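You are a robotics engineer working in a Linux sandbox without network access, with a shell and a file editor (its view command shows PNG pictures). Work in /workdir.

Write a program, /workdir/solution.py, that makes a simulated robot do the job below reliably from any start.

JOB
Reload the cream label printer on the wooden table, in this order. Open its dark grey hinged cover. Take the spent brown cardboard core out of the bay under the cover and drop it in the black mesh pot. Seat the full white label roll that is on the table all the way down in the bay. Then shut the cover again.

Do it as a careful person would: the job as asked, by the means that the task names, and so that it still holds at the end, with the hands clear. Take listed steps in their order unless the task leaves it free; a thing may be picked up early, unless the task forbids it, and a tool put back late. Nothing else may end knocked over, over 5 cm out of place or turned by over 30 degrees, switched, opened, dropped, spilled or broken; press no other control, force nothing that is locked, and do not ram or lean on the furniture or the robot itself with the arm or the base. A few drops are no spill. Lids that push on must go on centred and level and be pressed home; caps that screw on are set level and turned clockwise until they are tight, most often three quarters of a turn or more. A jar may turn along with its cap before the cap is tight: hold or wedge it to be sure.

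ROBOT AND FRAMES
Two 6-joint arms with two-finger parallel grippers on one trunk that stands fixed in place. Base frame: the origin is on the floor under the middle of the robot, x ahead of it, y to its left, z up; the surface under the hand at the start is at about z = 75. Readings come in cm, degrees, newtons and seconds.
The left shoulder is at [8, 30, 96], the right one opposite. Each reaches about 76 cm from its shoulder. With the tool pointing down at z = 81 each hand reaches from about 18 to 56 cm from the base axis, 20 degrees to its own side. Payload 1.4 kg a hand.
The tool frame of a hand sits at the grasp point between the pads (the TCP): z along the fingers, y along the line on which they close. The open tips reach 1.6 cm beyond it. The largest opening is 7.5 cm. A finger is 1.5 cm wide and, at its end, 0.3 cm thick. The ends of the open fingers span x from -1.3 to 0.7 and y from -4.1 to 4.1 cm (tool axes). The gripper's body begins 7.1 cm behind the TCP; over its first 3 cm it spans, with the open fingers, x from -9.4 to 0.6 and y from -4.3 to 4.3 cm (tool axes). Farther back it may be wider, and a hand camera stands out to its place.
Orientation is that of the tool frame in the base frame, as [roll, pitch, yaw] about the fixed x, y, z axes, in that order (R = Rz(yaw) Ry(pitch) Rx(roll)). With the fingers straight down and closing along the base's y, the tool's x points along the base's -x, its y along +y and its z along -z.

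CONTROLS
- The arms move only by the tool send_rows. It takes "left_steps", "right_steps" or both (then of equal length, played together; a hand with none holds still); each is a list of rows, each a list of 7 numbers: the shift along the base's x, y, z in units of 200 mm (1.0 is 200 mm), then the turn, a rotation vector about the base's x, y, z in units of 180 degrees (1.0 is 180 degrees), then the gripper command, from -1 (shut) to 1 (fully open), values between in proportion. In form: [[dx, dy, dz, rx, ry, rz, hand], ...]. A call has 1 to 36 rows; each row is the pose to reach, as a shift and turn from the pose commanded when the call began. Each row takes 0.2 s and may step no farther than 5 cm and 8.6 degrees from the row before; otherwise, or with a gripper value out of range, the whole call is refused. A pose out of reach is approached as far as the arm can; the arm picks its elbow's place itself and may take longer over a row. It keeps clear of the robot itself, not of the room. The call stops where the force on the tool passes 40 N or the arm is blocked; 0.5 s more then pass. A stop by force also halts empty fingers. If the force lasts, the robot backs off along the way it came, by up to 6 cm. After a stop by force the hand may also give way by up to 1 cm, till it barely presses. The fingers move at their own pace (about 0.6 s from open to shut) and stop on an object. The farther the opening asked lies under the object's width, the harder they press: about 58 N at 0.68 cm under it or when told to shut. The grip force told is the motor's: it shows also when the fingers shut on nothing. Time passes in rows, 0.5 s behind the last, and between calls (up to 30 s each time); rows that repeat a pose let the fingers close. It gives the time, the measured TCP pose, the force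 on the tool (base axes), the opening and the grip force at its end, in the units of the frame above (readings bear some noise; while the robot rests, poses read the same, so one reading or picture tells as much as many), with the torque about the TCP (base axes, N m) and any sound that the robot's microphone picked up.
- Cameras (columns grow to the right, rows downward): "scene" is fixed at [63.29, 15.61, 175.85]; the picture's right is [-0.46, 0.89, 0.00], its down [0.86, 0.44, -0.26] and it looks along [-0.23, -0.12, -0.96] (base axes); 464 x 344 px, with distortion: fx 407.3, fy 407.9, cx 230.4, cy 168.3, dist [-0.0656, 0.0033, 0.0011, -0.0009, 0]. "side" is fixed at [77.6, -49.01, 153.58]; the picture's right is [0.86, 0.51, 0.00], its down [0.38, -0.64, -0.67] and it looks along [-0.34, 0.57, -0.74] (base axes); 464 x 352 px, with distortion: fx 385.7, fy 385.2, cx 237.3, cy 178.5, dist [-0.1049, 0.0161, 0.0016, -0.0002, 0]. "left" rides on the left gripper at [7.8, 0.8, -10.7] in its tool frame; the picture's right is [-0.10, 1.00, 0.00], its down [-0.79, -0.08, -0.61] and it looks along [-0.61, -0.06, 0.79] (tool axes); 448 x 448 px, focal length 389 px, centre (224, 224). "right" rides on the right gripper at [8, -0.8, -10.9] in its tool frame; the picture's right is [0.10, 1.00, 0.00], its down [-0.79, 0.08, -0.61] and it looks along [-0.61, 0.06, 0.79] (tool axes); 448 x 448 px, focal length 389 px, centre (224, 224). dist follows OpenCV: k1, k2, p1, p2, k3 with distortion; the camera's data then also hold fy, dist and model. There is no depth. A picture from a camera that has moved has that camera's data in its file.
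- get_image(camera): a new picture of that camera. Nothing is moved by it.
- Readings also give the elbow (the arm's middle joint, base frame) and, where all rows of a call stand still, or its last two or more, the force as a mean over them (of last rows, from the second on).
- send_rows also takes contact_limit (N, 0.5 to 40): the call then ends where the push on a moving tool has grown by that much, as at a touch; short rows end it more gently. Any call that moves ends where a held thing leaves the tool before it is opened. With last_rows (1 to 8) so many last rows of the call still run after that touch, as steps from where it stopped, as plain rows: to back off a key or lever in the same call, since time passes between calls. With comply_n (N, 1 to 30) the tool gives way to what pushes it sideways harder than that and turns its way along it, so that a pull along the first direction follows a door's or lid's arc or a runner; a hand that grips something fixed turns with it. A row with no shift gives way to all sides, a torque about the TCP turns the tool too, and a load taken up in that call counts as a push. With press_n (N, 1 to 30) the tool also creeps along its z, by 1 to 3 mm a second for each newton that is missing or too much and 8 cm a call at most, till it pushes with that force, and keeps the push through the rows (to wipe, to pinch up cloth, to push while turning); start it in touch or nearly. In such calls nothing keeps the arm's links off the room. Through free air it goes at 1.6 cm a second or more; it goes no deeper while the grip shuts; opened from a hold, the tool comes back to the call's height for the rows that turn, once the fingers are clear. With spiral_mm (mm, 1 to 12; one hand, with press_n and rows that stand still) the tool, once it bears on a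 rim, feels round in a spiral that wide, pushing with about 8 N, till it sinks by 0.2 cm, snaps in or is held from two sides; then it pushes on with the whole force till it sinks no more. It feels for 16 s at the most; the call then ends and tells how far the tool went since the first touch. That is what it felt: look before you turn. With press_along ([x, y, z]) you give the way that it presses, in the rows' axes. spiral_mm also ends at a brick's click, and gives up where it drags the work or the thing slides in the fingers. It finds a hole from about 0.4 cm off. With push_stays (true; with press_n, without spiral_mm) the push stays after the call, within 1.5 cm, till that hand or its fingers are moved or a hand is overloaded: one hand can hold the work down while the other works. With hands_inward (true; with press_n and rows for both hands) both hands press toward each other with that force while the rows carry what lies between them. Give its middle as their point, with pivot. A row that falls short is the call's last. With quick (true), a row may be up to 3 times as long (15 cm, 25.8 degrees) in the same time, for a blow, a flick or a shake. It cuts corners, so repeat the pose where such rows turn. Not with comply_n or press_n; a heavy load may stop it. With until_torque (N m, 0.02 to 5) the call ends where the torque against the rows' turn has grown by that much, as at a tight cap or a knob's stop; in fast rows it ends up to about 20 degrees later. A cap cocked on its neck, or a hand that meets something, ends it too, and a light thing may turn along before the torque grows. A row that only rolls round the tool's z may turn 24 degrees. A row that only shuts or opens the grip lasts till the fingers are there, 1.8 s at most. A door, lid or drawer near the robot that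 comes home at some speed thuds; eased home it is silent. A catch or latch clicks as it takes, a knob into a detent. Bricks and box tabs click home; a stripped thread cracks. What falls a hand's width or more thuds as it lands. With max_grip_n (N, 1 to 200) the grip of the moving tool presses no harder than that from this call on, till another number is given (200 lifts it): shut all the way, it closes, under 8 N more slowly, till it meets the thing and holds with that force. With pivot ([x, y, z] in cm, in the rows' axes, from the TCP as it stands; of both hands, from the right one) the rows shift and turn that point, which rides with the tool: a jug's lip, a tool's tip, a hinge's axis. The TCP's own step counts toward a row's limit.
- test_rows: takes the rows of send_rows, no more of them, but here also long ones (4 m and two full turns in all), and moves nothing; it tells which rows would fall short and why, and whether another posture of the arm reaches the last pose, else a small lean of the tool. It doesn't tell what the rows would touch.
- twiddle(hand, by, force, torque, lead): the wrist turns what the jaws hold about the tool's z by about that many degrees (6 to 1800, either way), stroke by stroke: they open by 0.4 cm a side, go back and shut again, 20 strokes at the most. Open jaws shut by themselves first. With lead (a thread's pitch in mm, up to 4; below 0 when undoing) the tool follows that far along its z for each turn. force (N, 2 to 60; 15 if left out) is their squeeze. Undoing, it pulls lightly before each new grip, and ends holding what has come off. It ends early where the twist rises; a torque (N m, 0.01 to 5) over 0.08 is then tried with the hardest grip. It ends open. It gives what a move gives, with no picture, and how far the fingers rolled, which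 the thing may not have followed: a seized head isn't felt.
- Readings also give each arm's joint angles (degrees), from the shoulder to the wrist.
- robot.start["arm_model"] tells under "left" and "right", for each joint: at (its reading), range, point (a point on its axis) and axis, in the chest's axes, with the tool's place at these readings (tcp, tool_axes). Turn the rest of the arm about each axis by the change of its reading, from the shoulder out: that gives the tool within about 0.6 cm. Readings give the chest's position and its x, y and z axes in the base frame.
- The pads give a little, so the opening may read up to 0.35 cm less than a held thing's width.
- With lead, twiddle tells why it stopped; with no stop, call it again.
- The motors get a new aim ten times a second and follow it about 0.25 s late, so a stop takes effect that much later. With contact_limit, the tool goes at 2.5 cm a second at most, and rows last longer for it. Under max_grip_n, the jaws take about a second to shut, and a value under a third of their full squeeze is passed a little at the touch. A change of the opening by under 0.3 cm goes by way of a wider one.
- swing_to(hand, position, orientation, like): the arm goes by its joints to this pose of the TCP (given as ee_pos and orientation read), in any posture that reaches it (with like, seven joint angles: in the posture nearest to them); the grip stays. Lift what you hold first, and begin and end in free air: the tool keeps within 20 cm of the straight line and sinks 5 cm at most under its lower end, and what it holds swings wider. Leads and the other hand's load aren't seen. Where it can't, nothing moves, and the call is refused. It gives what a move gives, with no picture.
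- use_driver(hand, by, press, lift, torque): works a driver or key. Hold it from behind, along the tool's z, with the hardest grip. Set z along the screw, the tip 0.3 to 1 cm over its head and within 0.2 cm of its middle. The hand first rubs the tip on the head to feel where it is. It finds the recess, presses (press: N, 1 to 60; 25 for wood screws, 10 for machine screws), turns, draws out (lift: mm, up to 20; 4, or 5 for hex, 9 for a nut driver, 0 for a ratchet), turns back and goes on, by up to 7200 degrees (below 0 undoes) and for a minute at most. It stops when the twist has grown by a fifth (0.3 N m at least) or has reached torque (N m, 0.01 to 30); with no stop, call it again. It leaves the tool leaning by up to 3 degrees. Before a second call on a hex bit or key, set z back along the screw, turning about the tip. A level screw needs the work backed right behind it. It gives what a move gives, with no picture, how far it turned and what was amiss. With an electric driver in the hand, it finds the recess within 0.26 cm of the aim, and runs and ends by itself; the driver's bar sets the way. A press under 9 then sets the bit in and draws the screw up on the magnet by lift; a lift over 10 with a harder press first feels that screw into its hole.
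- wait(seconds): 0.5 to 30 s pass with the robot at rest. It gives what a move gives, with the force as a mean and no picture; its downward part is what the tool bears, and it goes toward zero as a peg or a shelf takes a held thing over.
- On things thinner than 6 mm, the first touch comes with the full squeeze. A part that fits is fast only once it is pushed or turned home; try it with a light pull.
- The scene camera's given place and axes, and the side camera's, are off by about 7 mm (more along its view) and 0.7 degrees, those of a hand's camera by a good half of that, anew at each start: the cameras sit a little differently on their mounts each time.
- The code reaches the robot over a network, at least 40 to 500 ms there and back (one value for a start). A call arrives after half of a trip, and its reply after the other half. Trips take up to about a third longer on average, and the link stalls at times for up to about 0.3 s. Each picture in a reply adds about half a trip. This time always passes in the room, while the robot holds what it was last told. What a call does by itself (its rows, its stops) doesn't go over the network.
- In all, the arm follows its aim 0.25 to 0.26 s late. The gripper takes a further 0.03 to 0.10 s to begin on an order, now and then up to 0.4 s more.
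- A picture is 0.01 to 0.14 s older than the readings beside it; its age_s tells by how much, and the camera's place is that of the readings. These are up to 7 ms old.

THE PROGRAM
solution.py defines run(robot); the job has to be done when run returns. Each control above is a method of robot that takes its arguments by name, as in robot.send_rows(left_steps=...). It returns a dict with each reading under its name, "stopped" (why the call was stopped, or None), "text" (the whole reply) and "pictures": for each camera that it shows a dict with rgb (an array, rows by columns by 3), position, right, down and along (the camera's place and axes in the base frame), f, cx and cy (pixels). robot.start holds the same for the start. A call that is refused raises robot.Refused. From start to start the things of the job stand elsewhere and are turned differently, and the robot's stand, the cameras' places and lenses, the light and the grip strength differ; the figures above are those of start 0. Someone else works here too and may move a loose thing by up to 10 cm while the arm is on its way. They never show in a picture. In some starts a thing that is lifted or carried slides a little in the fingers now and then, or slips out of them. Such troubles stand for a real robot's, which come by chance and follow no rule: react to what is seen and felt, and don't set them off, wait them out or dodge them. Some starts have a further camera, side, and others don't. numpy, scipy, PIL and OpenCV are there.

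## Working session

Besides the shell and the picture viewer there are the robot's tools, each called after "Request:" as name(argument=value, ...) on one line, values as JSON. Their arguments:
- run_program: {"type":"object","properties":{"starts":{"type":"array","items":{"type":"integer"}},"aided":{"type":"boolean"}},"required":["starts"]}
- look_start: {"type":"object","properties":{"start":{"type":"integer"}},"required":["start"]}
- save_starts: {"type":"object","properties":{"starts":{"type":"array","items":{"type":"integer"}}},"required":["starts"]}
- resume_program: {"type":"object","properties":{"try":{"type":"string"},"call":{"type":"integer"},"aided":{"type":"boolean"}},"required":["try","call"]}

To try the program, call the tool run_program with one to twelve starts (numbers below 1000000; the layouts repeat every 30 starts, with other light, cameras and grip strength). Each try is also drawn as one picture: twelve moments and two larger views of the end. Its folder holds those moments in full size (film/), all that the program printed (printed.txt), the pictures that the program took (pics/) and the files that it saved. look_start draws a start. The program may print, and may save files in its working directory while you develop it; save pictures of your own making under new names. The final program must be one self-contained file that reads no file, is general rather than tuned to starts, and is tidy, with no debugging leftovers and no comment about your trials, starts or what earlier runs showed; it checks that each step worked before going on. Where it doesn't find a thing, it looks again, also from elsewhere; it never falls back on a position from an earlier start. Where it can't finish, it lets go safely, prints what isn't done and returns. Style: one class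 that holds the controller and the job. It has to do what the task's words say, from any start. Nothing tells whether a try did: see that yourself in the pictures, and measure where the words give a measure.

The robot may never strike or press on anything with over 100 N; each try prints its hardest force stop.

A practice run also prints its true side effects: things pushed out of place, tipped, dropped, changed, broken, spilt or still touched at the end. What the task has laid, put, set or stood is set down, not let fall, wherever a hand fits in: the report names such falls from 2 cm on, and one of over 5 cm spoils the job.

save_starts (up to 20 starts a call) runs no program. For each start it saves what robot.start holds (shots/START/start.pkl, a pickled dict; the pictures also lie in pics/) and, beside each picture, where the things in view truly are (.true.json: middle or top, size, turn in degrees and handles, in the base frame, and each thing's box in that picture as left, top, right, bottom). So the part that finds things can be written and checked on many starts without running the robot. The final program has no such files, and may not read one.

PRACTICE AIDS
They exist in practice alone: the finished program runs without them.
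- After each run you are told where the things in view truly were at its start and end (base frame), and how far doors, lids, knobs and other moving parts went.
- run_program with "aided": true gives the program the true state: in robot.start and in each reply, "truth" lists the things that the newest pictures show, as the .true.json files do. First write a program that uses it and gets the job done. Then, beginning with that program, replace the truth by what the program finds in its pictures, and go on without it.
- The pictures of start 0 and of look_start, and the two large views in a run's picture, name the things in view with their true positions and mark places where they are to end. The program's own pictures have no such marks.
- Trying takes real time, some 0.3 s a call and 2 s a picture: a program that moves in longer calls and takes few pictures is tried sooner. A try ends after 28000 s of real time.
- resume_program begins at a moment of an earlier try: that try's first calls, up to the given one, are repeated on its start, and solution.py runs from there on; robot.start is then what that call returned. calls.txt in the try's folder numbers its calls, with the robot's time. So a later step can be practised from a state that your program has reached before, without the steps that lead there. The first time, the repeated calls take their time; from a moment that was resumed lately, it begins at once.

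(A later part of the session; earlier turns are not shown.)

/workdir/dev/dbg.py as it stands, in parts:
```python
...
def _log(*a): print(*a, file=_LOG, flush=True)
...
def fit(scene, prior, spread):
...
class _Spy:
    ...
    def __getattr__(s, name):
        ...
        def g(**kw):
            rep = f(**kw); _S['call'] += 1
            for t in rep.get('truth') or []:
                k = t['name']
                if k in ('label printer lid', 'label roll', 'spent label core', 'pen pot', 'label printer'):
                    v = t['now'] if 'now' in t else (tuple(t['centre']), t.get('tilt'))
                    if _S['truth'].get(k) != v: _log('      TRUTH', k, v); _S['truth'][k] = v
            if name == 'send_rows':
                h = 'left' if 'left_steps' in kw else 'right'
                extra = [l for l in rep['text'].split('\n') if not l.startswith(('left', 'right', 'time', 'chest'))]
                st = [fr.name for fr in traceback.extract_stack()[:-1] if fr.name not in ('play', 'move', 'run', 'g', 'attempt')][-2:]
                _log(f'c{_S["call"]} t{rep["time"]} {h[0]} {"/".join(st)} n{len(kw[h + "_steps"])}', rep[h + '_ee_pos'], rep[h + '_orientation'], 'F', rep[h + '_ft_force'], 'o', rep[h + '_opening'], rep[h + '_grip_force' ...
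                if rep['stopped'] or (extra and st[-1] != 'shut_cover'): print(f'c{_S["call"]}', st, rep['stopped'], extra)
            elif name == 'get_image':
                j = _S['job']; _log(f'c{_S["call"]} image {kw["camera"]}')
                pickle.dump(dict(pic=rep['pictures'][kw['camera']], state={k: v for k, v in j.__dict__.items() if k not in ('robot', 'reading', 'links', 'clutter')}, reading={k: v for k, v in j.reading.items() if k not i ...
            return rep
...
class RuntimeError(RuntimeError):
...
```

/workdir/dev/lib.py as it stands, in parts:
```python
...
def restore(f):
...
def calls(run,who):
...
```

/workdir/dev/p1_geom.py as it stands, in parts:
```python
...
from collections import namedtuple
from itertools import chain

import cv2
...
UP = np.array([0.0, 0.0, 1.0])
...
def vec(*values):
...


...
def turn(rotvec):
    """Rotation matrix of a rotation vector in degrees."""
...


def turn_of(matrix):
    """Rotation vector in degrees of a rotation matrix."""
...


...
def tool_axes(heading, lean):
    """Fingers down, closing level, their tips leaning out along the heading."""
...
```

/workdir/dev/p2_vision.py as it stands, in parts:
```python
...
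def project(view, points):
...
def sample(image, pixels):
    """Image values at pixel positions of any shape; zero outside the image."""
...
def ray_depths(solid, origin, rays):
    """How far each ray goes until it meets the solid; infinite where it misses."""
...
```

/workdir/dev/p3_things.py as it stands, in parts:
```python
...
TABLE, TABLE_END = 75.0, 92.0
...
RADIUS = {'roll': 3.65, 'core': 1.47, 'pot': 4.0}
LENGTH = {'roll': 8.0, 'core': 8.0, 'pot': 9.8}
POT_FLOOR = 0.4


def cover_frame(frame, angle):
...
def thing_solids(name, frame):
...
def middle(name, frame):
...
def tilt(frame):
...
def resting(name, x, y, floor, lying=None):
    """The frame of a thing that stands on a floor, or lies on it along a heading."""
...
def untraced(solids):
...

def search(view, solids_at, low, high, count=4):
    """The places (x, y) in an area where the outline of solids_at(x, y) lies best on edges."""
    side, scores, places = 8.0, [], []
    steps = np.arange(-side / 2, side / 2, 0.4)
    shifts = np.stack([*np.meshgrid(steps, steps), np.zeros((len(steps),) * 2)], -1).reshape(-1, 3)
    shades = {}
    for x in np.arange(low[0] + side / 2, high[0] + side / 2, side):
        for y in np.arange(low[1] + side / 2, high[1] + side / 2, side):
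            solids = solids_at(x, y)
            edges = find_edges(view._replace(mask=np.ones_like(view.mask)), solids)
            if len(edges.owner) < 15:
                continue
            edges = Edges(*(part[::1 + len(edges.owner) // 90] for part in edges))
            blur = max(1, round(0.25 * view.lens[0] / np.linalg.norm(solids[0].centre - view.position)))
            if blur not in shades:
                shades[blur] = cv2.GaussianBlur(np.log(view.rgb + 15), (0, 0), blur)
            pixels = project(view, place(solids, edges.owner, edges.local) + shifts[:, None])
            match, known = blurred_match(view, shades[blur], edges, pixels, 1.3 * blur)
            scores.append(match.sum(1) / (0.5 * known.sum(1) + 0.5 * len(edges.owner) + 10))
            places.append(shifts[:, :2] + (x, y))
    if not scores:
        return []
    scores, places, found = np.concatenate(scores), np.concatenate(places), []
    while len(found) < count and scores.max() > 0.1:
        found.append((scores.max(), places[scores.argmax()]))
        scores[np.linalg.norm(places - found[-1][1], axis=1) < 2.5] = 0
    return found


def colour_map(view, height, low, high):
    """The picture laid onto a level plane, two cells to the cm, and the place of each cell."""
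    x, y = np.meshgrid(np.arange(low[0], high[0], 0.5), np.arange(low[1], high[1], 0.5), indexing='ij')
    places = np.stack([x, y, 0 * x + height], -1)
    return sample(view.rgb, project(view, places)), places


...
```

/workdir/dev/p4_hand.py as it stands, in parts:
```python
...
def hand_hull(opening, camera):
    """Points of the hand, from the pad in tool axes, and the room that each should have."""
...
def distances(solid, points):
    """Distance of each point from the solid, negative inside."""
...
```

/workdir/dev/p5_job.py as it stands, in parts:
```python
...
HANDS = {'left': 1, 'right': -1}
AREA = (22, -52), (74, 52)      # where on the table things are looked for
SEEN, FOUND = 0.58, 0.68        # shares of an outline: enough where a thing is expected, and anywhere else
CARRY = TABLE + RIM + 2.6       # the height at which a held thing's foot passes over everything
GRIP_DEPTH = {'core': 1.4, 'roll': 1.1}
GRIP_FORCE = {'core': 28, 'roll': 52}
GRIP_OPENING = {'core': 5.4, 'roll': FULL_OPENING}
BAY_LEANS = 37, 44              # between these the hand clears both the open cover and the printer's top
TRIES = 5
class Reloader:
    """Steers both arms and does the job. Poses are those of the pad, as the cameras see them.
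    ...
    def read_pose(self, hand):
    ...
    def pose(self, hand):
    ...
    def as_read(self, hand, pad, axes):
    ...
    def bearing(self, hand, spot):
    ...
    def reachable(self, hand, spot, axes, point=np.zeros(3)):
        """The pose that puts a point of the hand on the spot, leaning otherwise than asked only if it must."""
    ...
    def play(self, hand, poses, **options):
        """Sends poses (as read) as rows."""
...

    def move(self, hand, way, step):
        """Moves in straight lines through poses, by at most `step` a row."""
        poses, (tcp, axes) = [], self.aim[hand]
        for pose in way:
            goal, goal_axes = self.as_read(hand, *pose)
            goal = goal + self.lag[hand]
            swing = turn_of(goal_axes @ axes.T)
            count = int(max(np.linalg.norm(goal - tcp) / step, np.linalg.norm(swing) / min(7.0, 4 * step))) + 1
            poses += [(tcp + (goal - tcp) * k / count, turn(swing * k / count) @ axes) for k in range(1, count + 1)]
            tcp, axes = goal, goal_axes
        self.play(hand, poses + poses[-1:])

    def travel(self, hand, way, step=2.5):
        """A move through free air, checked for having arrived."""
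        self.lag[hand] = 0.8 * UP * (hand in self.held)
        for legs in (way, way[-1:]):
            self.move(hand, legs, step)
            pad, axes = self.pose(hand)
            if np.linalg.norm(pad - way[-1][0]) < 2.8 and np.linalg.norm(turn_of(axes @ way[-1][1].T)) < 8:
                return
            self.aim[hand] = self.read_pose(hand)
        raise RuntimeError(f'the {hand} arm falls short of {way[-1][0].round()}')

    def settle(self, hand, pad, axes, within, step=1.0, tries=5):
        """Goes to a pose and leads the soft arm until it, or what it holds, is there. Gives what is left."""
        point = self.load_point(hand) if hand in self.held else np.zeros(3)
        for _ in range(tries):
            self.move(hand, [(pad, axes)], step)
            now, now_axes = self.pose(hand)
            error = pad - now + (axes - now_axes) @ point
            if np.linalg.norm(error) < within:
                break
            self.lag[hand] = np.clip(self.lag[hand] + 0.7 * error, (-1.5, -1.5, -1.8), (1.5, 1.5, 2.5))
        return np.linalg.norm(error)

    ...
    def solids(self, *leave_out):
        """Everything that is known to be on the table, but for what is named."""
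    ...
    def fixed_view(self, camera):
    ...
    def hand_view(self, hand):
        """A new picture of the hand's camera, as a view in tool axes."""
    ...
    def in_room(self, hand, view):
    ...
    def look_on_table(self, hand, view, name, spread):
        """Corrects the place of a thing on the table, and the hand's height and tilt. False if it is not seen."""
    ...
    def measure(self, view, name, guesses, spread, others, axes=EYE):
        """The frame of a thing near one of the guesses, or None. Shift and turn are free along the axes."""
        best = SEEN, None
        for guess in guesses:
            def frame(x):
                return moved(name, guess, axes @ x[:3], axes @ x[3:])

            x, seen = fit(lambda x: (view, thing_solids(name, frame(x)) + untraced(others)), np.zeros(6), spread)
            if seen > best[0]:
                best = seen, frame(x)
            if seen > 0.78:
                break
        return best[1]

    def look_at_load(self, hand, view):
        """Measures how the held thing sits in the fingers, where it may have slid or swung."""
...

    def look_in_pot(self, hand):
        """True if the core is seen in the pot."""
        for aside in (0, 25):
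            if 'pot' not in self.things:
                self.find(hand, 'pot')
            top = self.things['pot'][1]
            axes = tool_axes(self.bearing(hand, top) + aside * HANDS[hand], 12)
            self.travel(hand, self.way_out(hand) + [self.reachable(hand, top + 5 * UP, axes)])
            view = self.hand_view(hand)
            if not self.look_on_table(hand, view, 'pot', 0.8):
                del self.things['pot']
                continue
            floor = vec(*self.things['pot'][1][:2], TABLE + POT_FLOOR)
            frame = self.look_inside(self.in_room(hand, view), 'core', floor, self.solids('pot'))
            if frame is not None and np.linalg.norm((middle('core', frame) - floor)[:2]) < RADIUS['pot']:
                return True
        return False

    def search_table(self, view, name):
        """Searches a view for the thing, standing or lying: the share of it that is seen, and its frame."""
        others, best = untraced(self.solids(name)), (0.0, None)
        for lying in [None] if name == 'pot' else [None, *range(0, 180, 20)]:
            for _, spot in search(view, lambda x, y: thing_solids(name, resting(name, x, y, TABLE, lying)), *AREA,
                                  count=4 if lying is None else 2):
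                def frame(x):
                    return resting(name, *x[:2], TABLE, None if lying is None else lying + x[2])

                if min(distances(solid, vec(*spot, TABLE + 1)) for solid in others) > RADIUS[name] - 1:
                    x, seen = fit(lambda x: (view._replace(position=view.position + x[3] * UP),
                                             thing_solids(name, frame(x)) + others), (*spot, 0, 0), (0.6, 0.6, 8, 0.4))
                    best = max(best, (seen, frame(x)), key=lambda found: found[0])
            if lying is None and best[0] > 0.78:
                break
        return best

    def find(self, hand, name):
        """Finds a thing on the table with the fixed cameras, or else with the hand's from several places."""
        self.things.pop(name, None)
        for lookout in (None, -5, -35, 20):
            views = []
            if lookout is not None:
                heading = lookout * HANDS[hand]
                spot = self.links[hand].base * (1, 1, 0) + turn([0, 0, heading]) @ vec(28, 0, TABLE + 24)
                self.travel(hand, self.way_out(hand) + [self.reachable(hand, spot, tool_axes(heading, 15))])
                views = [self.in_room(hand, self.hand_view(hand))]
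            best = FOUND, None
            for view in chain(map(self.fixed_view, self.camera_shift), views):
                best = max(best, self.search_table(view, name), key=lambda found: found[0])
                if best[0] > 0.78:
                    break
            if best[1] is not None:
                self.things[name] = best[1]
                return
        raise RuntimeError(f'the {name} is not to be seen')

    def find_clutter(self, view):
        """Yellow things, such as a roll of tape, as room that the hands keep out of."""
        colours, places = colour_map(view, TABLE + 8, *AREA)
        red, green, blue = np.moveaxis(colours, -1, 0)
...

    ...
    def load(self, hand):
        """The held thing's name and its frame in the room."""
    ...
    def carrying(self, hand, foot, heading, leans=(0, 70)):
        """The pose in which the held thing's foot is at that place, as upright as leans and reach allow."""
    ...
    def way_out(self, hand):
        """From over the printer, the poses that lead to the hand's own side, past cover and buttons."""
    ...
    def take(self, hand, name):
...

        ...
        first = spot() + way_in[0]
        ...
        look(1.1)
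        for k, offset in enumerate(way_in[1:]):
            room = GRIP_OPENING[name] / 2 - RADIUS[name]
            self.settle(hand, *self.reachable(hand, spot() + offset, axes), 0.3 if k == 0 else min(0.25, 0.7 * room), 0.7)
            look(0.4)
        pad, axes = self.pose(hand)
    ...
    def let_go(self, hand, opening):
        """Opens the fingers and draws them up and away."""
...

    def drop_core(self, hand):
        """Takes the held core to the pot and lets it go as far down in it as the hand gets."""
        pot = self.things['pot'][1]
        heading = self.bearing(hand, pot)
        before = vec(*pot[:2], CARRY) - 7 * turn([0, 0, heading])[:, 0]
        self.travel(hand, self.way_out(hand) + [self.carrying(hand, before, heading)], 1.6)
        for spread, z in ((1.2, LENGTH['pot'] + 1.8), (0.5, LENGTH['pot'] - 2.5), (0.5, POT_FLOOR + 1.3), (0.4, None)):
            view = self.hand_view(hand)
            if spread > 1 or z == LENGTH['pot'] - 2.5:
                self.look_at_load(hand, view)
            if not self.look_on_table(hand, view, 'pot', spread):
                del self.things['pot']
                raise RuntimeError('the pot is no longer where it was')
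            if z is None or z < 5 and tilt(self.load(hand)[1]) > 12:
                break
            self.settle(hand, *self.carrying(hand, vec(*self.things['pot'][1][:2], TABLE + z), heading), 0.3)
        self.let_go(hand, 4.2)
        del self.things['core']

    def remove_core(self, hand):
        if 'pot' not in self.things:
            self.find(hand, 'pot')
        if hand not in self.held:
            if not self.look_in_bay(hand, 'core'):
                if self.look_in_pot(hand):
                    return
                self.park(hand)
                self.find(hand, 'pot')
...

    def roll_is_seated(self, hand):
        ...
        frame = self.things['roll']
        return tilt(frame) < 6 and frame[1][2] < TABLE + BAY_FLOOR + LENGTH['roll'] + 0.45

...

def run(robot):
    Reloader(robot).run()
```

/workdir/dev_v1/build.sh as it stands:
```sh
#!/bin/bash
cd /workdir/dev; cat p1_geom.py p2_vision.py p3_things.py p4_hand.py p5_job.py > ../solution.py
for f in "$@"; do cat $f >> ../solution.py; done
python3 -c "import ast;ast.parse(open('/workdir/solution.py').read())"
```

```bash
cd /workdir/dev; python3 - <<'E'
s=open('p3_things.py').read()
s=s.replace("""POT_FLOOR = 0.4
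""","""POT_FLOOR = 0.4
BLUE_TO_RED = {'roll': (0.75, 1.8), 'core': (0.42, 0.9), 'pot': (0.0, 2.5)}       # wood has about 0.2
""")
s=s.replace('''def search(view, solids_at''','''def looks_like(name, colours):
    """Which of the colours could be those of the thing."""
    low, high = BLUE_TO_RED[name]
    return (colours[..., 2] > low * colours[..., 0]) & (colours[..., 2] < high * colours[..., 0])


def share_in_sight(view, name, frame, others):
    """The share of a thing's bulk that the view shows, unhidden and in the thing's colour."""
    steps = np.linspace(-1, 1, 5)
    grid = np.stack(np.meshgrid(steps, steps, steps), -1).reshape(-1, 3)
    points = middle(name, frame) + (grid * vec(RADIUS[name], RADIUS[name], LENGTH[name]) * 0.42) @ frame[0].T
    rays, pixels = points - view.position, project(view, points)
    free = np.min([ray_depths(solid, view.position, rays) for solid in others], 0) > 1
    return np.mean(free * sample(view.mask, pixels) * looks_like(name, sample(view.rgb, pixels)))


def search(view, solids_at''')
open('p3_things.py','w').write(s)

s=open('p5_job.py').read()
a=s.index("    def move(self"); b=s.index("    def settle(")
s=s[:a]+'''    def move(self, hand, way, step):
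        """Moves in straight lines through poses, by at most `step` a row."""
        goals = [self.as_read(hand, pad + self.lag[hand], axes) for pad, axes in way]
        poses = interpolate(self.aim[hand], goals, step)
        self.play(hand, poses + poses[-1:])

    def is_free(self, hand, way):
        """True unless the hand would run into something on that way."""
        if self.printer is None:
            return True
        start, (points, room) = self.pose(hand), hand_hull(self.reading[hand + '_opening'], self.camera[hand][0])
        hull = np.array([pad + points @ axes.T for pad, axes in [start] + interpolate(start, way, 1.0)])
        gaps = (np.min([distances(solid, hull) for solid in self.solids() + self.clutter], 0) - room).min(1)
        return gaps.min() > min(gaps[0] - 0.4, -0.8)

    def travel(self, hand, way, step=2.5):
        """A move through free air, over the top if need be, checked for having arrived."""
        if not self.is_free(hand, way):
            way = [self.reachable(hand, vec(*pad[:2], OVERHEAD), axes) for pad, axes in (self.pose(hand), way[-1])] + way[-1:]
            if not self.is_free(hand, way):
                raise RuntimeError(f'there is no free way to {way[-1][0].round()}')
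        self.lag[hand] = 0.8 * UP * (hand in self.held)
        for legs in (way, way[-1:]):
            self.move(hand, legs, step)
            pad, axes = self.pose(hand)
            if np.linalg.norm(pad - way[-1][0]) < 2.8 and np.linalg.norm(turn_of(axes @ way[-1][1].T)) < 8:
                return
            self.aim[hand] = self.read_pose(hand)
        raise RuntimeError(f'the {hand} arm falls short of {way[-1][0].round()}')

'''+s[b:]
s=s.replace("""GRIP_DEPTH =""","""OVERHEAD = TABLE + 29           # the height at which the fingers pass over the open cover
GRIP_DEPTH =""")
s=s.replace("""BAY_LEANS =""","""GRIP_PLAY = {'core': 0.25, 'roll': 0.14}        # how nearly the open fingers must be centred
BAY_LEANS =""")
s=s.replace("""            room = GRIP_OPENING[name] / 2 - RADIUS[name]
            self.settle(hand, *self.reachable(hand, spot() + offset, axes), 0.3 if k == 0 else min(0.25, 0.7 * room), 0.7)
""","""            self.settle(hand, *self.reachable(hand, spot() + offset, axes), GRIP_PLAY[name] if k else 0.3, 0.7)
""")
a=s.index("    def look_in_pot("); b=s.index("    def find_clutter(")
s=s[:a]+'''    def look_in_pot(self, hand):
        """True if the core is seen in the pot: a broad patch of its colour within the pot's mouth."""
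        for aside in (0, 25):
            if 'pot' not in self.things:
                self.find(hand, 'pot')
            top = self.things['pot'][1]
            axes = tool_axes(self.bearing(hand, top) + aside * HANDS[hand], 8)
            self.travel(hand, self.way_out(hand) + [self.reachable(hand, top + 5 * UP + 1.5 * axes[:, 0], axes)])
            view = self.hand_view(hand)
            if not self.look_on_table(hand, view, 'pot', 0.8):
                del self.things['pot']
                continue
            top, reach = self.things['pot'][1], RADIUS['pot'] - 0.6
            colours, places = colour_map(self.in_room(hand, view), top[2], top - reach, top + reach, 0.1)
            card = looks_like('core', colours) & (np.linalg.norm(places - top, axis=-1) < reach)
            if cv2.morphologyEx(card.astype(np.uint8), cv2.MORPH_OPEN, np.ones((7, 7))).mean() > 0.04:
                return True
        return False

    def search_table(self, view, name, area):
        """Searches a view for the thing, standing or lying: how sure the best find is, and its frame."""
        others, best = untraced(self.solids(name)), (0.0, None)
        for lying in [None] if name == 'pot' else [None, *range(0, 180, 20)]:
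            def frame(x):
                return resting(name, *x[:2], TABLE, None if lying is None else lying + x[2])

            def scene(x):
                return view._replace(position=view.position + x[3] * UP), thing_solids(name, frame(x)) + others

            for match, spot in search(view, lambda x, y: thing_solids(name, frame((x, y, 0))), *area):
                if (min(distances(solid, vec(*spot, TABLE + 1)) for solid in others + self.clutter) > RADIUS[name] - 1.5
                        and share_in_sight(view, name, frame((*spot, 0)), others) > 0.5):
                    x, seen = fit(scene, (*spot, 0, 0), (0.6, 0.6, 8, 0.4))
                    sure = seen * min(1, 0.6 + 0.6 * match)
                    best = max(best, (sure, frame(x)), key=lambda found: found[0])
            if best[0] > SURE and lying is None:
                break
        return best

    def find(self, hand, name):
        """Finds a thing on the table with the fixed cameras, or else with the hand's from several places."""
        self.things.pop(name, None)
        best = FOUND, None
        for lookout in (*self.camera_shift, -5, -35, 20):
            if lookout in self.camera_shift:
                view = self.fixed_view(lookout)
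            else:
                heading = lookout * HANDS[hand]
                spot = self.links[hand].base * (1, 1, 0) + turn([0, 0, heading]) @ vec(26, 0, TABLE + 24)
                self.travel(hand, self.way_out(hand) + [self.reachable(hand, spot, tool_axes(heading, 10))])
                view = self.in_room(hand, self.hand_view(hand))
            best = max(best, self.search_table(view, name, AREA), key=lambda found: found[0])
            if best[0] > SURE:
                break
        if best[1] is None:
            raise RuntimeError(f'the {name} is not to be seen')
        self.things[name] = best[1]

'''+s[b:]
s=s.replace("def search_table(self, view, name, area):","def search_table(self, view, name):").replace("frame((x, y, 0))), *area)","frame((x, y, 0))), *AREA)").replace("search_table(view, name, AREA)","search_table(view, name)")
s=s.replace("SEEN, FOUND = 0.58, 0.68        # shares of an outline: enough where a thing is expected, and anywhere else",
"SEEN, FOUND, SURE = 0.58, 0.68, 0.8     # shares of an outline: where a thing is expected, anywhere, beyond doubt")
s=s.replace("if seen > 0.78:","if seen > SURE:")
a=s.index("    def drop_core("); b=s.index("    def remove_core(")
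s=s[:a]+'''    def drop_core(self, hand):
        """Takes the held core to the pot and lets it go as far down in it as the hand gets."""
        heading, rim = self.bearing(hand, self.things['pot'][1]), LENGTH['pot']

        def at(x, y, z):
            return self.carrying(hand, self.things['pot'][1] + turn([0, 0, heading]) @ vec(x, y, z - rim), heading)

        def look(spread, core_in_sight):
            view = self.hand_view(hand)
            if core_in_sight:
                self.look_at_load(hand, view)
            if not self.look_on_table(hand, view, 'pot', spread):
                del self.things['pot']
                raise RuntimeError('the pot is no longer where it was')

        self.travel(hand, self.way_out(hand) + [at(-5, -5 * HANDS[hand], CARRY - TABLE)], 1.6)
        look(1.2, True)
        self.settle(hand, *at(0, 0, rim + 1.8), 0.3)
        look(0.5, True)
        self.settle(hand, *at(0, 0, rim - 2.5), 0.3)
        look(0.5, False)
        self.settle(hand, *at(0, 0, POT_FLOOR + 1.3 if tilt(self.load(hand)[1]) < 12 else rim / 2), 0.3)
        look(0.4, False)
        self.let_go(hand, 4.2)
        del self.things['core']

'''+s[b:]
s=s.replace("LENGTH['roll'] + 0.45","LENGTH['roll'] + 0.6")
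open('p5_job.py','w').write(s)

s=open('p3_things.py').read()
s=s.replace("def search(view, solids_at, low, high, count=4):","def search(view, solids_at, low, high):").replace("len(found) < count and scores.max() > 0.1","len(found) < 4 and scores.max() > 0.25")
s=s.replace('''def colour_map(view, height, low, high):
    """The picture laid onto a level plane, two cells to the cm, and the place of each cell."""
    x, y = np.meshgrid(np.arange(low[0], high[0], 0.5), np.arange(low[1], high[1], 0.5), indexing='ij')''','''def colour_map(view, height, low, high, cell=0.5):
    """The picture laid onto the cells of a level plane, and the place of each cell."""
    x, y = np.meshgrid(np.arange(low[0], high[0], cell), np.arange(low[1], high[1], cell), indexing='ij')''')
open('p3_things.py','w').write(s)
s=open('p1_geom.py').read()
s=s.replace("from itertools import chain\n","")
s=s.rstrip('\n')+'''


def interpolate(start, goals, step):
    """Poses on straight lines from the start through the goals, no more than `step` apart."""
    poses = []
    for (a, a_axes), (b, b_axes) in zip([start, *goals], goals):
        swing = turn_of(b_axes @ a_axes.T)
        count = int(max(np.linalg.norm(b - a) / step, np.linalg.norm(swing) / min(7.0, 4 * step))) + 1
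        poses += [(a + (b - a) * k / count, turn(swing * k / count) @ a_axes) for k in range(1, count + 1)]
    return poses

'''
open('p1_geom.py','w').write(s)

s=open('dbg.py').read()
s=s.replace("if not l.startswith(('left', 'right', 'time', 'chest'))]","if not l.startswith(('left', 'right', 'time', 'chest')) and 'so far' not in l]")
s=s.replace("def run(robot):","""_free = Reloader.is_free
def _is_free(self, hand, way):
    r = _free(self, hand, way)
    if self.printer is not None:
        start, (points, room) = self.pose(hand), hand_hull(self.reading[hand + '_opening'], self.camera[hand][0])
        hull = np.array([pad + points @ axes.T for pad, axes in [start] + interpolate(start, way, 1.0)])
        D = np.array([distances(solid, hull) for solid in self.solids() + self.clutter]) - room
        gaps = D.min((0, 2))
        if gaps.min() < 0.5: _log(f'  GAP {r} {sys._getframe(2).f_code.co_name} start {gaps[0]:.2f} min {gaps.min():.2f} end {gaps[-1]:.2f} solid,pose,point', np.unravel_index(D.argmin(), D.shape))
    return r
Reloader.is_free = _is_free
def run(robot):""")
open('dbg.py','w').write(s)
E
cat > t12.py <<'E'
exec(open('lib.py').read())
from multiprocessing import Pool
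def one(a):
    f,name=a
    j,cam,d=restore(f); v=j.fixed_view(cam); t0=time.time(); j.find_clutter(v)
    tr={'roll':'label roll','core':'spent label core','pot':'pen pot'}[name]
    T=[t['centre'] for t in d['truth'] if t['name']==tr]
    c=j.search_table(v,name)
    return f,name,T,c,time.time()-t0
if __name__=='__main__':
    jobs=[]
    for run in ['012_start9','012_start17','012_start12']:
        fs=sorted(glob.glob(f'../runs/{run}/s*_scene.pkl')); gs=sorted(glob.glob(f'../runs/{run}/s*_side.pkl'))
        jobs+=[(fs[1],'pot'),(fs[2],'roll'),(fs[3],'roll'),(fs[3],'core')]+([(gs[1],'roll'),(gs[1],'core'),(gs[1],'pot')] if len(gs)>1 else [])
    for f,name,T,c,t in Pool(2).map(one,jobs):
        print(f[8:],name,T,round(t,1),round(c[0],2),c[1] and middle(name,c[1]))
    for run in sorted(glob.glob('../runs/012_*')):
      for f in [calls(run,'look_in_pot')[0][0]]:
        j,cam,d=restore(f); view=j.hand_view(cam); j.look_on_table(cam,view,'pot',.8)
        top, reach = j.things['pot'][1], RADIUS['pot'] - 0.6
        colours, places = colour_map(j.in_room(cam, view), top[2], top - reach, top + reach, 0.1)
        card = looks_like('core', colours) & (np.linalg.norm(places - top, axis=-1) < reach)
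        m=cv2.morphologyEx(card.astype(np.uint8), cv2.MORPH_OPEN, np.ones((7, 7)))
        print(f,card.mean(),m.mean(),np.median(colours[m>0],0))
E
time OMP_NUM_THREADS=1 python3 t12.py; ./build.sh dbg.py
```

```text
012_start9/s035_scene.pkl pot [[45.2, -31.3, 79.9]] 0.8 1.0 [ 45.8  -29.49  79.9 ]
012_start9/s068_scene.pkl roll [[46.9, 17.5, 79.0]] 0.7 0.92 [47.38 19.4  79.  ]
012_start9/s111_scene.pkl roll [[48.1, 2.8, 81.0]] 5.7 0.0 None
012_start9/s111_scene.pkl core [[45.4, -31.6, 79.4]] 3.5 0.0 None
012_start9/s112_side.pkl roll [[48.1, 2.8, 81.0]] 5.1 0.49 [31.21 30.05 78.65]
012_start9/s112_side.pkl core [[45.4, -31.6, 79.4]] 2.3 0.0 None
012_start9/s112_side.pkl pot [[45.2, -31.3, 79.9]] 0.8 0.93 [ 45.24 -29.78  79.9 ]
012_start17/s039_scene.pkl pot [[49.1, -22.7, 79.9]] 0.8 0.98 [ 50.35 -22.53  79.9 ]
012_start17/s079_scene.pkl roll [[42.0, 27.2, 79.0]] 0.8 0.98 [43.04 27.27 79.  ]
012_start17/s124_scene.pkl roll [[53.4, 7.7, 81.0]] 5.0 0.49 [ 22.01 -41.45  78.65]
012_start17/s124_scene.pkl core [[49.2, -22.9, 79.4]] 2.3 0.0 None
012_start17/s125_side.pkl roll [[53.4, 7.7, 81.0]] 5.1 0.46 [ 30.92 -34.04  78.65]
012_start17/s125_side.pkl core [[49.2, -22.9, 79.4]] 2.6 0.59 [26.46  8.39 76.47]
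012_start17/s125_side.pkl pot [[48.9, -22.9, 79.9]] 0.5 0.98 [ 49.89 -22.62  79.9 ]
012_start12/s037_scene.pkl pot [[51.5, -26.1, 79.9]] 0.5 0.96 [ 50.83 -26.16  79.9 ]
012_start12/s072_scene.pkl roll [[53.1, 14.5, 79.0]] 0.5 0.98 [52.65 14.61 79.  ]
012_start12/s116_scene.pkl roll [[53.4, -2.6, 81.0]] 4.3 0.51 [76.04 12.86 78.65]
012_start12/s116_scene.pkl core [[51.7, -26.5, 79.4]] 2.3 0.0 None
012_start12/s117_side.pkl roll [[53.4, -2.6, 81.0]] 5.9 0.61 [31.28 35.1  78.65]
012_start12/s117_side.pkl core [[51.7, -26.5, 79.4]] 2.3 0.69 [76.97  7.86 76.47]
012_start12/s117_side.pkl pot [[51.5, -26.1, 79.9]] 0.4 0.89 [ 50.7  -26.25  79.9 ]
../runs/012_start12/s069_right.pkl 0.21929065743944637 0.17625432525951557 [57.34 45.5  32.7 ]
../runs/012_start17/s076_right.pkl 0.25346020761245674 0.18144463667820068 [73.06 58.45 44.38]
../runs/012_start9/s065_right.pkl 0.29195501730103807 0.16349480968858132 [68.42 57.74 44.03]
real	0m31.206s
user	0m52.275s
sys	0m0.571s
```

```bash
cd /workdir/dev; python3 - <<'E'
s=open('p3_things.py').read()
s=s.replace("""    scores, places, found = np.concatenate(scores), np.concatenate(places), []
""","""    places, found = np.concatenate(places), []
    scores = np.concatenate(scores) * (places < high).all(1)
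""")
open('p3_things.py','w').write(s)
s=open('p5_job.py').read()
s=s.replace("0.58, 0.68, 0.8 ","0.58, 0.7, 0.8  ")
open('p5_job.py','w').write(s)
E
./build.sh dbg.py
```

```text
(no output)
```

Request:
run_program(starts=[318,1219,4520,77781,123442,555023])

```text
start 318: the program ran to its end; ended at 237 s after 133 calls; force stops 0; side effects: none; picture: runs/013_start318/film.png
truly, at the start (base frame, cm): label printer lid middle [58.1, 3.0, 85.9], turned to -0.0 degrees (shut 0.0, open 105.0); pen pot middle [47.4, -14.0, 79.9], turned -51.0 degrees; label roll middle [62.1, 24.7, 79.0], turned 41.0 degrees; packing tape roll middle [54.9, 41.1, 81.0], turned -89.0 degrees; print button middle [48.4, 7.2, 85.6], slid to -0.0 (shut 0.0, open 0.3); printer power switch middle [48.4, -1.4, 85.6], turned to 12.0 degrees (shut -12.0, open 12.0); label printer middle [50.2, 3.0, 80.2], turned -90.0 degrees; label printer cord middle [73.3, -9.9, 78.5]
truly, at the end (base frame, cm): label printer lid middle [58.1, 3.0, 85.9], turned to -0.0 degrees (shut 0.0, open 105.0); spent label core middle [47.4, -14.1, 79.4], turned -105.0 degrees; pen pot middle [47.2, -14.2, 79.9], turned -49.0 degrees; label roll middle [58.2, 3.1, 81.0], turned -7.0 degrees; packing tape roll middle [54.9, 41.1, 81.0], turned -89.0 degrees
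truly, parts that move: label printer lid turns from 0 (shut) to 105 (open) degrees: -0 at the start, -0 to 103.4 on the way, -0 at the end; print button slides from 0 (shut) to 3 (open) mm: -0 at the start, -0 to -0 on the way, -0 at the end; printer power switch turns from -12 (shut) to 12 (open) degrees: 12 at the start, 12 to 12 on the way, 12 at the end; gashed adapter box lid turns from 0 (shut) to 170 (open) degrees: -0 at the start, -0 to -0 on the way, -0 at the end; flat adapter box lid turns from 0 (shut) to 170 (open) degrees: -0 at the start, -0 to -0 on the way, -0 at the end; long box lid turns from 0 (shut) to 170 (open) degrees: -0 at the start, -0 to -0 on the way, -0 at the end
The core is in the pot, the roll is seated and the cover is shut.

start 1219: the program ran to its end; ended at 211 s after 131 calls; force stops 0; side effects: none; picture: runs/013_start1219/film.png
truly, at the start (base frame, cm): label printer lid middle [53.1, -2.0, 85.9], turned to -0.0 degrees (shut 0.0, open 105.0); pen pot middle [51.7, -23.8, 79.9], turned -8.0 degrees; label roll middle [49.2, 19.1, 79.0], turned 73.0 degrees; packing tape roll middle [49.9, 36.1, 81.0], turned -89.0 degrees; free end of the packing tape roll middle [49.8, 42.0, 79.1], turned to 0.0 degrees (shut -10.0, open 178.0); printer power switch middle [43.4, -6.4, 85.6], turned to 12.0 degrees (shut -12.0, open 12.0); print button middle [43.4, 2.2, 85.6], slid to -0.0 (shut 0.0, open 0.3); label printer middle [45.2, -2.0, 80.2], turned -90.0 degrees; label printer cord middle [68.3, -14.9, 78.5]; small flat box lid middle [76.3, 53.1, 78.4], turned to -0.0 degrees (shut 0.0, open 170.0); flat adapter box lid middle [83.7, 26.6, 79.8], turned to -0.0 degrees (shut 0.0, open 170.0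)
truly, at the end (base frame, cm): label printer lid middle [53.1, -2.0, 85.9], turned to -0.0 degrees (shut 0.0, open 105.0); spent label core middle [51.9, -23.7, 79.4], turned -113.0 degrees; pen pot middle [51.7, -23.8, 79.9], turned -8.0 degrees; label roll middle [53.0, -1.9, 81.0], turned 35.0 degrees; free end of the full spare tape roll middle [32.4, 79.0, 98.4], turned to 0.0 degrees (shut -10.0, open 178.0); packing tape roll middle [49.9, 36.1, 81.0], turned -89.0 degrees; full spare tape roll middle [31.0, 85.0, 98.4], turned -90.0 degrees; twelve volt two amp adapter box middle [10.0, 86.0, 98.4], turned -87.0 degrees; printer power switch middle [43.4, -6.3, 85.6], turned to 12.0 degrees (shut -12.0, open 12.0)
truly, parts that move: label printer lid turns from 0 (shut) to 105 (open) degrees: -0 at the start, -0 to 103.4 on the way, -0 at the end; free end of the packing tape roll turns from -10 (shut) to 178 (open) degrees: 0 at the start, 0 to 0 on the way, 0 at the end; printer power switch turns from -12 (shut) to 12 (open) degrees: 12 at the start, 12 to 12 on the way, 12 at the end; print button slides from 0 (shut) to 3 (open) mm: -0 at the start, -0 to -0 on the way, -0 at the end; small flat box lid turns from 0 (shut) to 170 (open) degrees: -0 at the start, -0 to -0 on the way, -0 at the end; flat adapter box lid turns from 0 (shut) to 170 (open) degrees: -0 at the start, -0 to -0 on the way, -0 at the end; free end of the full spare tape roll turns from -10 (shut) to 178 (open) degrees: 0 at the start, 0 to 0 on the way, 0 at the end; gashed adapter box lid turns from 0 (shut) to 170 (open) degrees: -0 at the start, -0 to -0 on the way, -0 at the end
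The core is in the pot, the roll is seated and the cover is shut.

start 4520: the program ran to its end; ended at 224 s after 120 calls; force stops 0; side effects: none; picture: runs/013_start4520/film.png
truly, at the start (base frame, cm): label printer lid middle [53.1, 3.0, 85.9], turned to -0.0 degrees (shut 0.0, open 105.0); pen pot middle [49.7, -30.0, 79.9], turned -160.0 degrees; label roll middle [50.7, 18.8, 79.0], turned 180.0 degrees; packing tape roll middle [49.9, 41.1, 81.0], turned -89.0 degrees; print button middle [43.4, 7.2, 85.6], slid to -0.0 (shut 0.0, open 0.3); printer power switch middle [43.4, -1.4, 85.6], turned to 12.0 degrees (shut -12.0, open 12.0); label printer middle [45.2, 3.0, 80.2], turned -90.0 degrees; label printer cord middle [68.3, -9.9, 78.5]; flat adapter box lid middle [83.7, 31.6, 79.8], turned to -0.0 degrees (shut 0.0, open 170.0)
truly, at the end (base frame, cm): label printer lid middle [53.1, 3.1, 85.9], turned to -0.0 degrees (shut 0.0, open 105.0); spent label core middle [50.0, -30.1, 79.4], turned -126.0 degrees; pen pot middle [49.7, -30.0, 79.9], turned -160.0 degrees; label roll middle [53.1, 3.0, 81.0], turned 139.0 degrees; packing tape roll middle [49.9, 41.1, 81.0], turned -89.0 degrees; free end of the full spare tape roll middle [32.4, 84.0, 98.4], turned to 0.0 degrees (shut -10.0, open 178.0); print button middle [43.3, 7.2, 85.6], slid to -0.0 (shut 0.0, open 0.3)
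truly, parts that move: label printer lid turns from 0 (shut) to 105 (open) degrees: -0 at the start, -0 to 102.3 on the way, -0 at the end; print button slides from 0 (shut) to 3 (open) mm: -0 at the start, -0 to -0 on the way, -0 at the end; printer power switch turns from -12 (shut) to 12 (open) degrees: 12 at the start, 12 to 12 on the way, 12 at the end; flat adapter box lid turns from 0 (shut) to 170 (open) degrees: -0 at the start, -0 to -0 on the way, -0 at the end; free end of the full spare tape roll turns from -10 (shut) to 178 (open) degrees: 0 at the start, 0 to 0 on the way, 0 at the end; gashed adapter box lid turns from 0 (shut) to 170 (open) degrees: -0 at the start, -0 to -0 on the way, -0 at the end; long box lid turns from 0 (shut) to 170 (open) degrees: -0 at the start, -0 to -0 on the way, -0 at the end
The core is in the pot, the roll is seated and the cover is shut.

start 77781: the program ran to its end; ended at 199 s after 121 calls; force stops 0; side effects: none; picture: runs/013_start77781/film.png
truly, at the start (base frame, cm): label printer lid middle [48.1, -2.0, 85.9], turned to -0.0 degrees (shut 0.0, open 105.0); pen pot middle [51.3, -20.1, 79.9], turned 78.0 degrees; label roll middle [50.0, 12.7, 79.0], turned -25.0 degrees; packing tape roll middle [44.9, 36.1, 81.0], turned -89.0 degrees; free end of the packing tape roll middle [44.8, 42.0, 79.1], turned to 0.0 degrees (shut -10.0, open 178.0); printer power switch middle [38.4, -6.4, 85.6], turned to 12.0 degrees (shut -12.0, open 12.0); print button middle [38.4, 2.2, 85.6], slid to -0.0 (shut 0.0, open 0.3); label printer middle [40.2, -2.0, 80.2], turned -90.0 degrees; label printer cord middle [63.3, -14.9, 78.5]; flat adapter box lid middle [78.7, 26.6, 79.8],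 turned to -0.0 degrees (shut 0.0, open 170.0); label printer plug middle [74.7, -9.9, 77.1], turned -86.0 degrees; flat adapter box middle [78.7, 26.2, 77.4], turned -92.0 degrees; long box lid middle [79.6, 40.4, 82.9], turned to -0.0 degrees (shut 0.0, open 170.0); long box middle [79.6, 40.7, 78.9], turned -95.0 degrees; gashed adapter box lid middle [78.6, 14.9, 79.8], turned to -0.0 degrees (shut 0.0, open 170.0); gashed adapter box middle [78.6, 14.5, 77.4], turned -92.0 degrees
truly, at the end (base frame, cm): label printer lid middle [48.1, -2.0, 85.9], turned to -0.0 degrees (shut 0.0, open 105.0); spent label core middle [51.5, -20.0, 79.4], turned -112.0 degrees; pen pot middle [51.3, -20.1, 79.9], turned 78.0 degrees; label roll middle [47.9, -1.8, 81.0], turned -57.0 degrees; packing tape roll middle [44.9, 36.1, 81.0], turned -89.0 degrees; printer power switch middle [38.4, -6.4, 85.6], turned to 12.0 degrees (shut -12.0, open 12.0)
truly, parts that move: label printer lid turns from 0 (shut) to 105 (open) degrees: -0 at the start, -0 to 101.9 on the way, -0 at the end; free end of the packing tape roll turns from -10 (shut) to 178 (open) degrees: 0 at the start, 0 to 0 on the way, 0 at the end; printer power switch turns from -12 (shut) to 12 (open) degrees: 12 at the start, 12 to 12 on the way, 12 at the end; print button slides from 0 (shut) to 3 (open) mm: -0 at the start, -0 to -0 on the way, -0 at the end; flat adapter box lid turns from 0 (shut) to 170 (open) degrees: -0 at the start, -0 to -0 on the way, -0 at the end; long box lid turns from 0 (shut) to 170 (open) degrees: -0 at the start, -0 to -0 on the way, -0 at the end; gashed adapter box lid turns from 0 (shut) to 170 (open) degrees: -0 at the start, -0 to -0 on the way, -0 at the end
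The core is in the pot, the roll is seated and the cover is shut.

start 123442: the program ran to its end; ended at 335 s after 195 calls; force stops 0; side effects: none; picture: runs/013_start123442/film.png
truly, at the start (base frame, cm): label printer lid middle [58.1, -2.0, 85.9], turned to -0.0 degrees (shut 0.0, open 105.0); pen pot middle [55.0, -18.8, 79.9], turned -103.0 degrees; label roll middle [53.8, 21.6, 79.0], turned 46.0 degrees; packing tape roll middle [54.9, 36.1, 81.0], turned -89.0 degrees; printer power switch middle [48.4, -6.4, 85.6], turned to 12.0 degrees (shut -12.0, open 12.0); print button middle [48.4, 2.2, 85.6], slid to -0.0 (shut 0.0, open 0.3); label printer middle [50.2, -2.0, 80.2], turned -90.0 degrees; label printer cord middle [73.3, -14.9, 78.5]
truly, at the end (base frame, cm): label printer lid middle [66.0, -2.0, 92.4], turned to 100.6 degrees (shut 0.0, open 105.0); spent label core middle [55.2, -19.0, 79.4], turned -105.0 degrees; pen pot middle [54.8, -19.0, 79.9], turned -104.0 degrees; label roll middle [42.0, 16.6, 79.0], turned 34.0 degrees; printer roll bay top [58.3, -2.0, 77.0], turned -90.0 degrees; packing tape roll middle [54.9, 36.1, 81.0], turned -89.0 degrees
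truly, parts that move: label printer lid turns from 0 (shut) to 105 (open) degrees: -0 at the start, -0 to 100.6 on the way, 100.6 at the end; printer power switch turns from -12 (shut) to 12 (open) degrees: 12 at the start, 12 to 12 on the way, 12 at the end; print button slides from 0 (shut) to 3 (open) mm: -0 at the start, -0 to -0 on the way, -0 at the end; gashed adapter box lid turns from 0 (shut) to 170 (open) degrees: -0 at the start, -0 to -0 on the way, -0 at the end; flat adapter box lid turns from 0 (shut) to 170 (open) degrees: -0 at the start, -0 to -0 on the way, -0 at the end; long box lid turns from 0 (shut) to 170 (open) degrees: -0 at the start, -0 to -0 on the way, -0 at the end
c106 trouble: the roll does not go down into the bay
c124 trouble: the roll does not go down into the bay
c142 trouble: the roll does not go down into the bay
c160 trouble: the roll does not go down into the bay
c178 trouble: the roll does not go down into the bay
Stopped: the roll does not go down into the bay. Not done: seating the roll, shutting the cover.

start 555023: the program ran to its end; ended at 220 s after 134 calls; force stops 0; side effects: none; picture: runs/013_start555023/film.png
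truly, at the start (base frame, cm): label printer lid middle [58.1, 3.0, 85.9], turned to -0.0 degrees (shut 0.0, open 105.0); pen pot middle [57.9, -17.9, 79.9], turned -172.0 degrees; label roll middle [46.9, 18.9, 79.0], turned -20.0 degrees; packing tape roll middle [54.9, 41.1, 81.0], turned -89.0 degrees; print button middle [48.4, 7.2, 85.6], slid to -0.0 (shut 0.0, open 0.3); printer power switch middle [48.4, -1.4, 85.6], turned to 12.0 degrees (shut -12.0, open 12.0); label printer middle [50.2, 3.0, 80.2], turned -90.0 degrees; label printer cord middle [73.3, -9.9, 78.5]
truly, at the end (base frame, cm): label printer lid middle [58.1, 3.0, 85.9], turned to -0.0 degrees (shut 0.0, open 105.0); spent label core middle [57.0, -18.4, 79.4], turned -130.0 degrees; pen pot middle [56.3, -18.4, 79.9], turned -170.0 degrees; label roll middle [58.3, 3.0, 81.0], turned -49.0 degrees; packing tape roll middle [54.9, 41.1, 81.0], turned -89.0 degrees; free end of the full spare tape roll middle [37.4, 84.0, 98.4], turned to 0.0 degrees (shut -10.0, open 178.0); twelve volt two amp adapter box middle [15.0, 91.0, 98.4], turned -87.0 degrees; full spare tape roll middle [36.0, 90.0, 98.4], turned -90.0 degrees; twelve volt two amp adapter box lid middle [15.0, 91.4, 100.8], turned to -0.0 degrees (shut 0.0, open 170.0)
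truly, parts that move: label printer lid turns from 0 (shut) to 105 (open) degrees: -0 at the start, -0 to 99.3 on the way, -0 at the end; print button slides from 0 (shut) to 3 (open) mm: -0 at the start, -0 to -0 on the way, -0 at the end; printer power switch turns from -12 (shut) to 12 (open) degrees: 12 at the start, 12 to 12 on the way, 12 at the end; free end of the full spare tape roll turns from -10 (shut) to 178 (open) degrees: 0 at the start, 0 to 0 on the way, 0 at the end; twelve volt two amp adapter box lid turns from 0 (shut) to 170 (open) degrees: -0 at the start, -0 to -0 on the way, -0 at the end; gashed adapter box lid turns from 0 (shut) to 170 (open) degrees: -0 at the start, -0 to -0 on the way, -0 at the end; flat adapter box lid turns from 0 (shut) to 170 (open) degrees: -0 at the start, -0 to -0 on the way, -0 at the end; long box lid turns from 0 (shut) to 170 (open) degrees: -0 at the start, -0 to -0 on the way, -0 at the end
The core is in the pot, the roll is seated and the cover is shut.
```

```bash
cd /workdir/runs; grep -n "c9[0-9] \|c10[0-9] \|c11[0-9] " -A2 013_start123442/log.txt | cut -d- -f2- | cut -c1-210 | grep -v "^-*$" | sed -n 1,60p; echo; grep -h GAP 013*/log.txt | sort | cut -c1-120 | awk '{k=$3; if(!(k in m)||$7<m[k]){m[k]=$7;l[k]=$0}; n[k]++} END{for(k in m) print n[k], l[k]}'
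```

```text
176.2, 42.4, 174.6] F [-1.3, 1.5, 2.6] o 7.16 56.9 q4 111.6 lag [ 0.03 -0.05 -0.32]
176.2, 42.4, 174.6] F [-0.9, 0.1, 1.5] o 7.16 56.7 q4 111.6 lag [ 0.03 -0.05 -0.32]
  GAP True lift start 0.28 min 0.28 end 6.76 solid,pose,point (np.int64(17), np.int64(0), np.int64(8))
176.6, 38.4, 174.4] F [-0.3, 0.2, -5.1] o 7.16 56.7 q4 95.3 lag [0.  0.  0.8]
130:c93 image left
  fit033 look_at_load seen 1.00 n 128 cov 1.00 x [ 0.04  0.01 -0.06 -0.17 -0.23  0.13] dx [ 0.04  0.01 -0.06 -0.17 -0.23  0.13]
177.8, 41.6, 131.5] F [-0.7, 0.7, -2.0] o 7.16 56.8 q4 76.4 lag [0.  0.  0.8]
133:c95 image left
  fit034 look_at_load seen 0.96 n 114 cov 1.00 x [-0.01 -0.   -0.   -0.1  -0.28  0.06] dx [-0.01 -0.   -0.   -0.1  -0.28  0.06]
177.8, 41.2, 130.8] F [-5.8, 3.5, -4.3] o 7.16 56.9 q4 64.4 lag [0.  0.  0.8]
136:c97 image left
  fit035 look_at_printer seen 0.93 n 157 cov 1.00 x [ -0.14   0.88  -0.74   3.11   0.43  -1.4  101.03] dx [ 0.22  0.11 -0.29  0.2  -1.    0.4  -0.55]
  fit036 look_at_load seen 0.96 n 102 cov 1.00 x [-0.01 -0.    0.02 -0.03  0.03  0.04] dx [-0.01 -0.    0.02 -0.03  0.03  0.04]
1.46, 94.8] [-177.0, 41.7, 131.0] F [-10.5, 5.6, -6.1] o 7.16 56.5 q4 39.0 lag [0.  0.  0.8]
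1.96, 94.83] [-176.9, 41.5, 131.1] F [-8.5, 5.5, -5.0] o 7.16 57.7 q4 30.9 lag [ 0.47 -0.49  1.04]
2.07, 94.92] [-176.8, 41.2, 131.2] F [-9.1, 4.7, -4.9] o 7.16 56.6 q4 25.5 lag [ 0.62 -0.64  1.26]
2.28, 95.12] [-177.0, 41.6, 131.0] F [-2.4, 1.6, -2.7] o 7.16 57.5 q4 19.4 lag [ 0.72 -0.72  1.42]
143:c102 image left
  fit037 look_at_printer seen 1.00 n 93 cov 1.00 x [ -0.71   1.16  -1.14   2.96   0.42  -1.53 101.19] dx [-0.56  0.28 -0.41 -0.14 -0.   -0.13  0.16]
  fit038 look_at_load seen 0.98 n 119 cov 0.99 x [ 0.03  0.01 -0.04  0.02  0.1  -0.  ] dx [ 0.03  0.01 -0.04  0.02  0.1  -0.  ]
2.6, 90.74] [-176.3, 39.4, 131.5] F [8.4, -4.2, -0.3] o 7.16 56.1 q4 24.4 lag [ 0.72 -0.72  1.42]
2.61, 92.99] [-177.1, 41.0, 131.1] F [-4.4, 2.0, -1.6] o 7.16 57.3 q4 20.6 lag [ 0.88 -0.7   2.27]
2.59, 92.34] [-176.9, 40.7, 131.2] F [-3.3, 2.4, -1.6] o 7.16 57.8 q4 20.0 lag [ 0.86 -0.64  1.54]
2.5, 89.99] [-176.0, 38.8, 131.8] F [11.6, -6.1, -1.5] o 7.16 56.9 q4 24.4 lag [ 0.74 -0.59  1.27]
TROUBLE the roll does not go down into the bay
  GAP True lift start 0.04 min 0.04 end 3.76 solid,pose,point (np.int64(0), np.int64(0), np.int64(10))
2.05, 94.93] [-174.5, 43.6, 133.3] F [14.7, -7.8, -0.3] o 7.16 57.3 q4 37.5 lag [0.  0.  0.8]
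153:c109 image left
  fit039 look_at_load seen 0.99 n 118 cov 1.00 x [-0.01  0.    0.01 -0.01 -0.   -0.01] dx [-0.01  0.    0.01 -0.01 -0.   -0.01]
173.2, 40.4, 134.8] F [5.6, -2.0, -2.1] o 7.16 57.3 q4 72.5 lag [0.  0.  0.8]
156:c111 image scene
  fit040 find_printer seen 1.00 n 264 cov 1.00 x [57.83 -1.67 74.53 -0.61] dx [ 0.03  0.03 -0.47 -0.61]
158:c112 image side
  fit041 find_printer seen 0.28 n 227 cov 0.21 x [36.56 -6.41 75.32 -2.94] dx [ 1.85 -0.27  0.32  9.06]
  fit042 find_printer seen 0.32 n 162 cov 0.49 x [33.68 40.49 76.64 48.56] dx [-0.99 -0.48  1.64  0.56]
175.5, 39.6, 134.2] F [3.1, -0.9, -2.9] o 7.16 56.9 q4 72.5 lag [0.  0.  0.8]
163:c114 image left
  fit044 look_at_load seen 0.96 n 112 cov 1.00 x [-0.03 -0.01  0.02  0.01 -0.34 -0.04] dx [-0.03 -0.01  0.02  0.01 -0.34 -0.04]
177.0, 40.8, 133.0] F [-5.5, 2.9, -3.9] o 7.16 56.8 q4 60.5 lag [0.  0.  0.8]
166:c116 image left
  fit045 look_at_printer seen 0.94 n 147 cov 1.00 x [ -0.21   0.98  -0.76   2.97   0.37  -1.48 101.17] dx [ 0.49 -0.18  0.38  0.01 -0.06  0.05 -0.03]
  fit046 look_at_load seen 0.96 n 107 cov 1.00 x [-0.   -0.    0.01 -0.01  0.06  0.02] dx [-0.   -0.    0.01 -0.01  0.06  0.02]
1.54, 94.79] [-177.1, 41.5, 132.9] F [-7.4, 4.3, -5.0] o 7.16 57.0 q4 39.3 lag [0.  0.  0.8]
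2.03, 94.75] [-176.9, 40.9, 133.1] F [-10.8, 6.0, -5.5] o 7.16 57.7 q4 31.1 lag [ 0.43 -0.48  1.06]
2.28, 95.21] [-177.1, 41.3, 133.0] F [-9.1, 5.2, -4.0] o 7.16 56.5 q4 22.5 lag [ 0.66 -0.63  1.36]
c120 image left
  fit047 look_at_printer seen 1.00 n 94 cov 1.00 x [ -0.7    1.16  -1.2    3.08   0.69  -1.74 101.31] dx [-0.49  0.18 -0.43  0.11  0.32 -0.25  0.14]

6   GAP True sight_printer start -0.13 min -0.13 end 7.24 solid,pose,point (np.int64(0), np.int64(0), np.int64(11))
6   GAP True lift_cover start -0.95 min -0.95 end 0.24 solid,pose,point (np.int64(0), np.int64(0), np.int64(0))
5   GAP True shut_cover start 0.15 min 0.15 end 4.53 solid,pose,point (np.int64(3), np.int64(0), np.int64(0))
6   GAP True push_cover_open start -0.75 min -0.75 end 3.63 solid,pose,point (np.int64(0), np.int64(0), np.int64(1))
1   GAP True look_in_pot start 0.41 min 0.41 end 3.00 solid,pose,point (np.int64(16), np.int64(0), np.int64(11))
8   GAP True lift start -0.46 min -0.46 end 5.12 solid,pose,point (np.int64(4), np.int64(0), np.int64(17))
```

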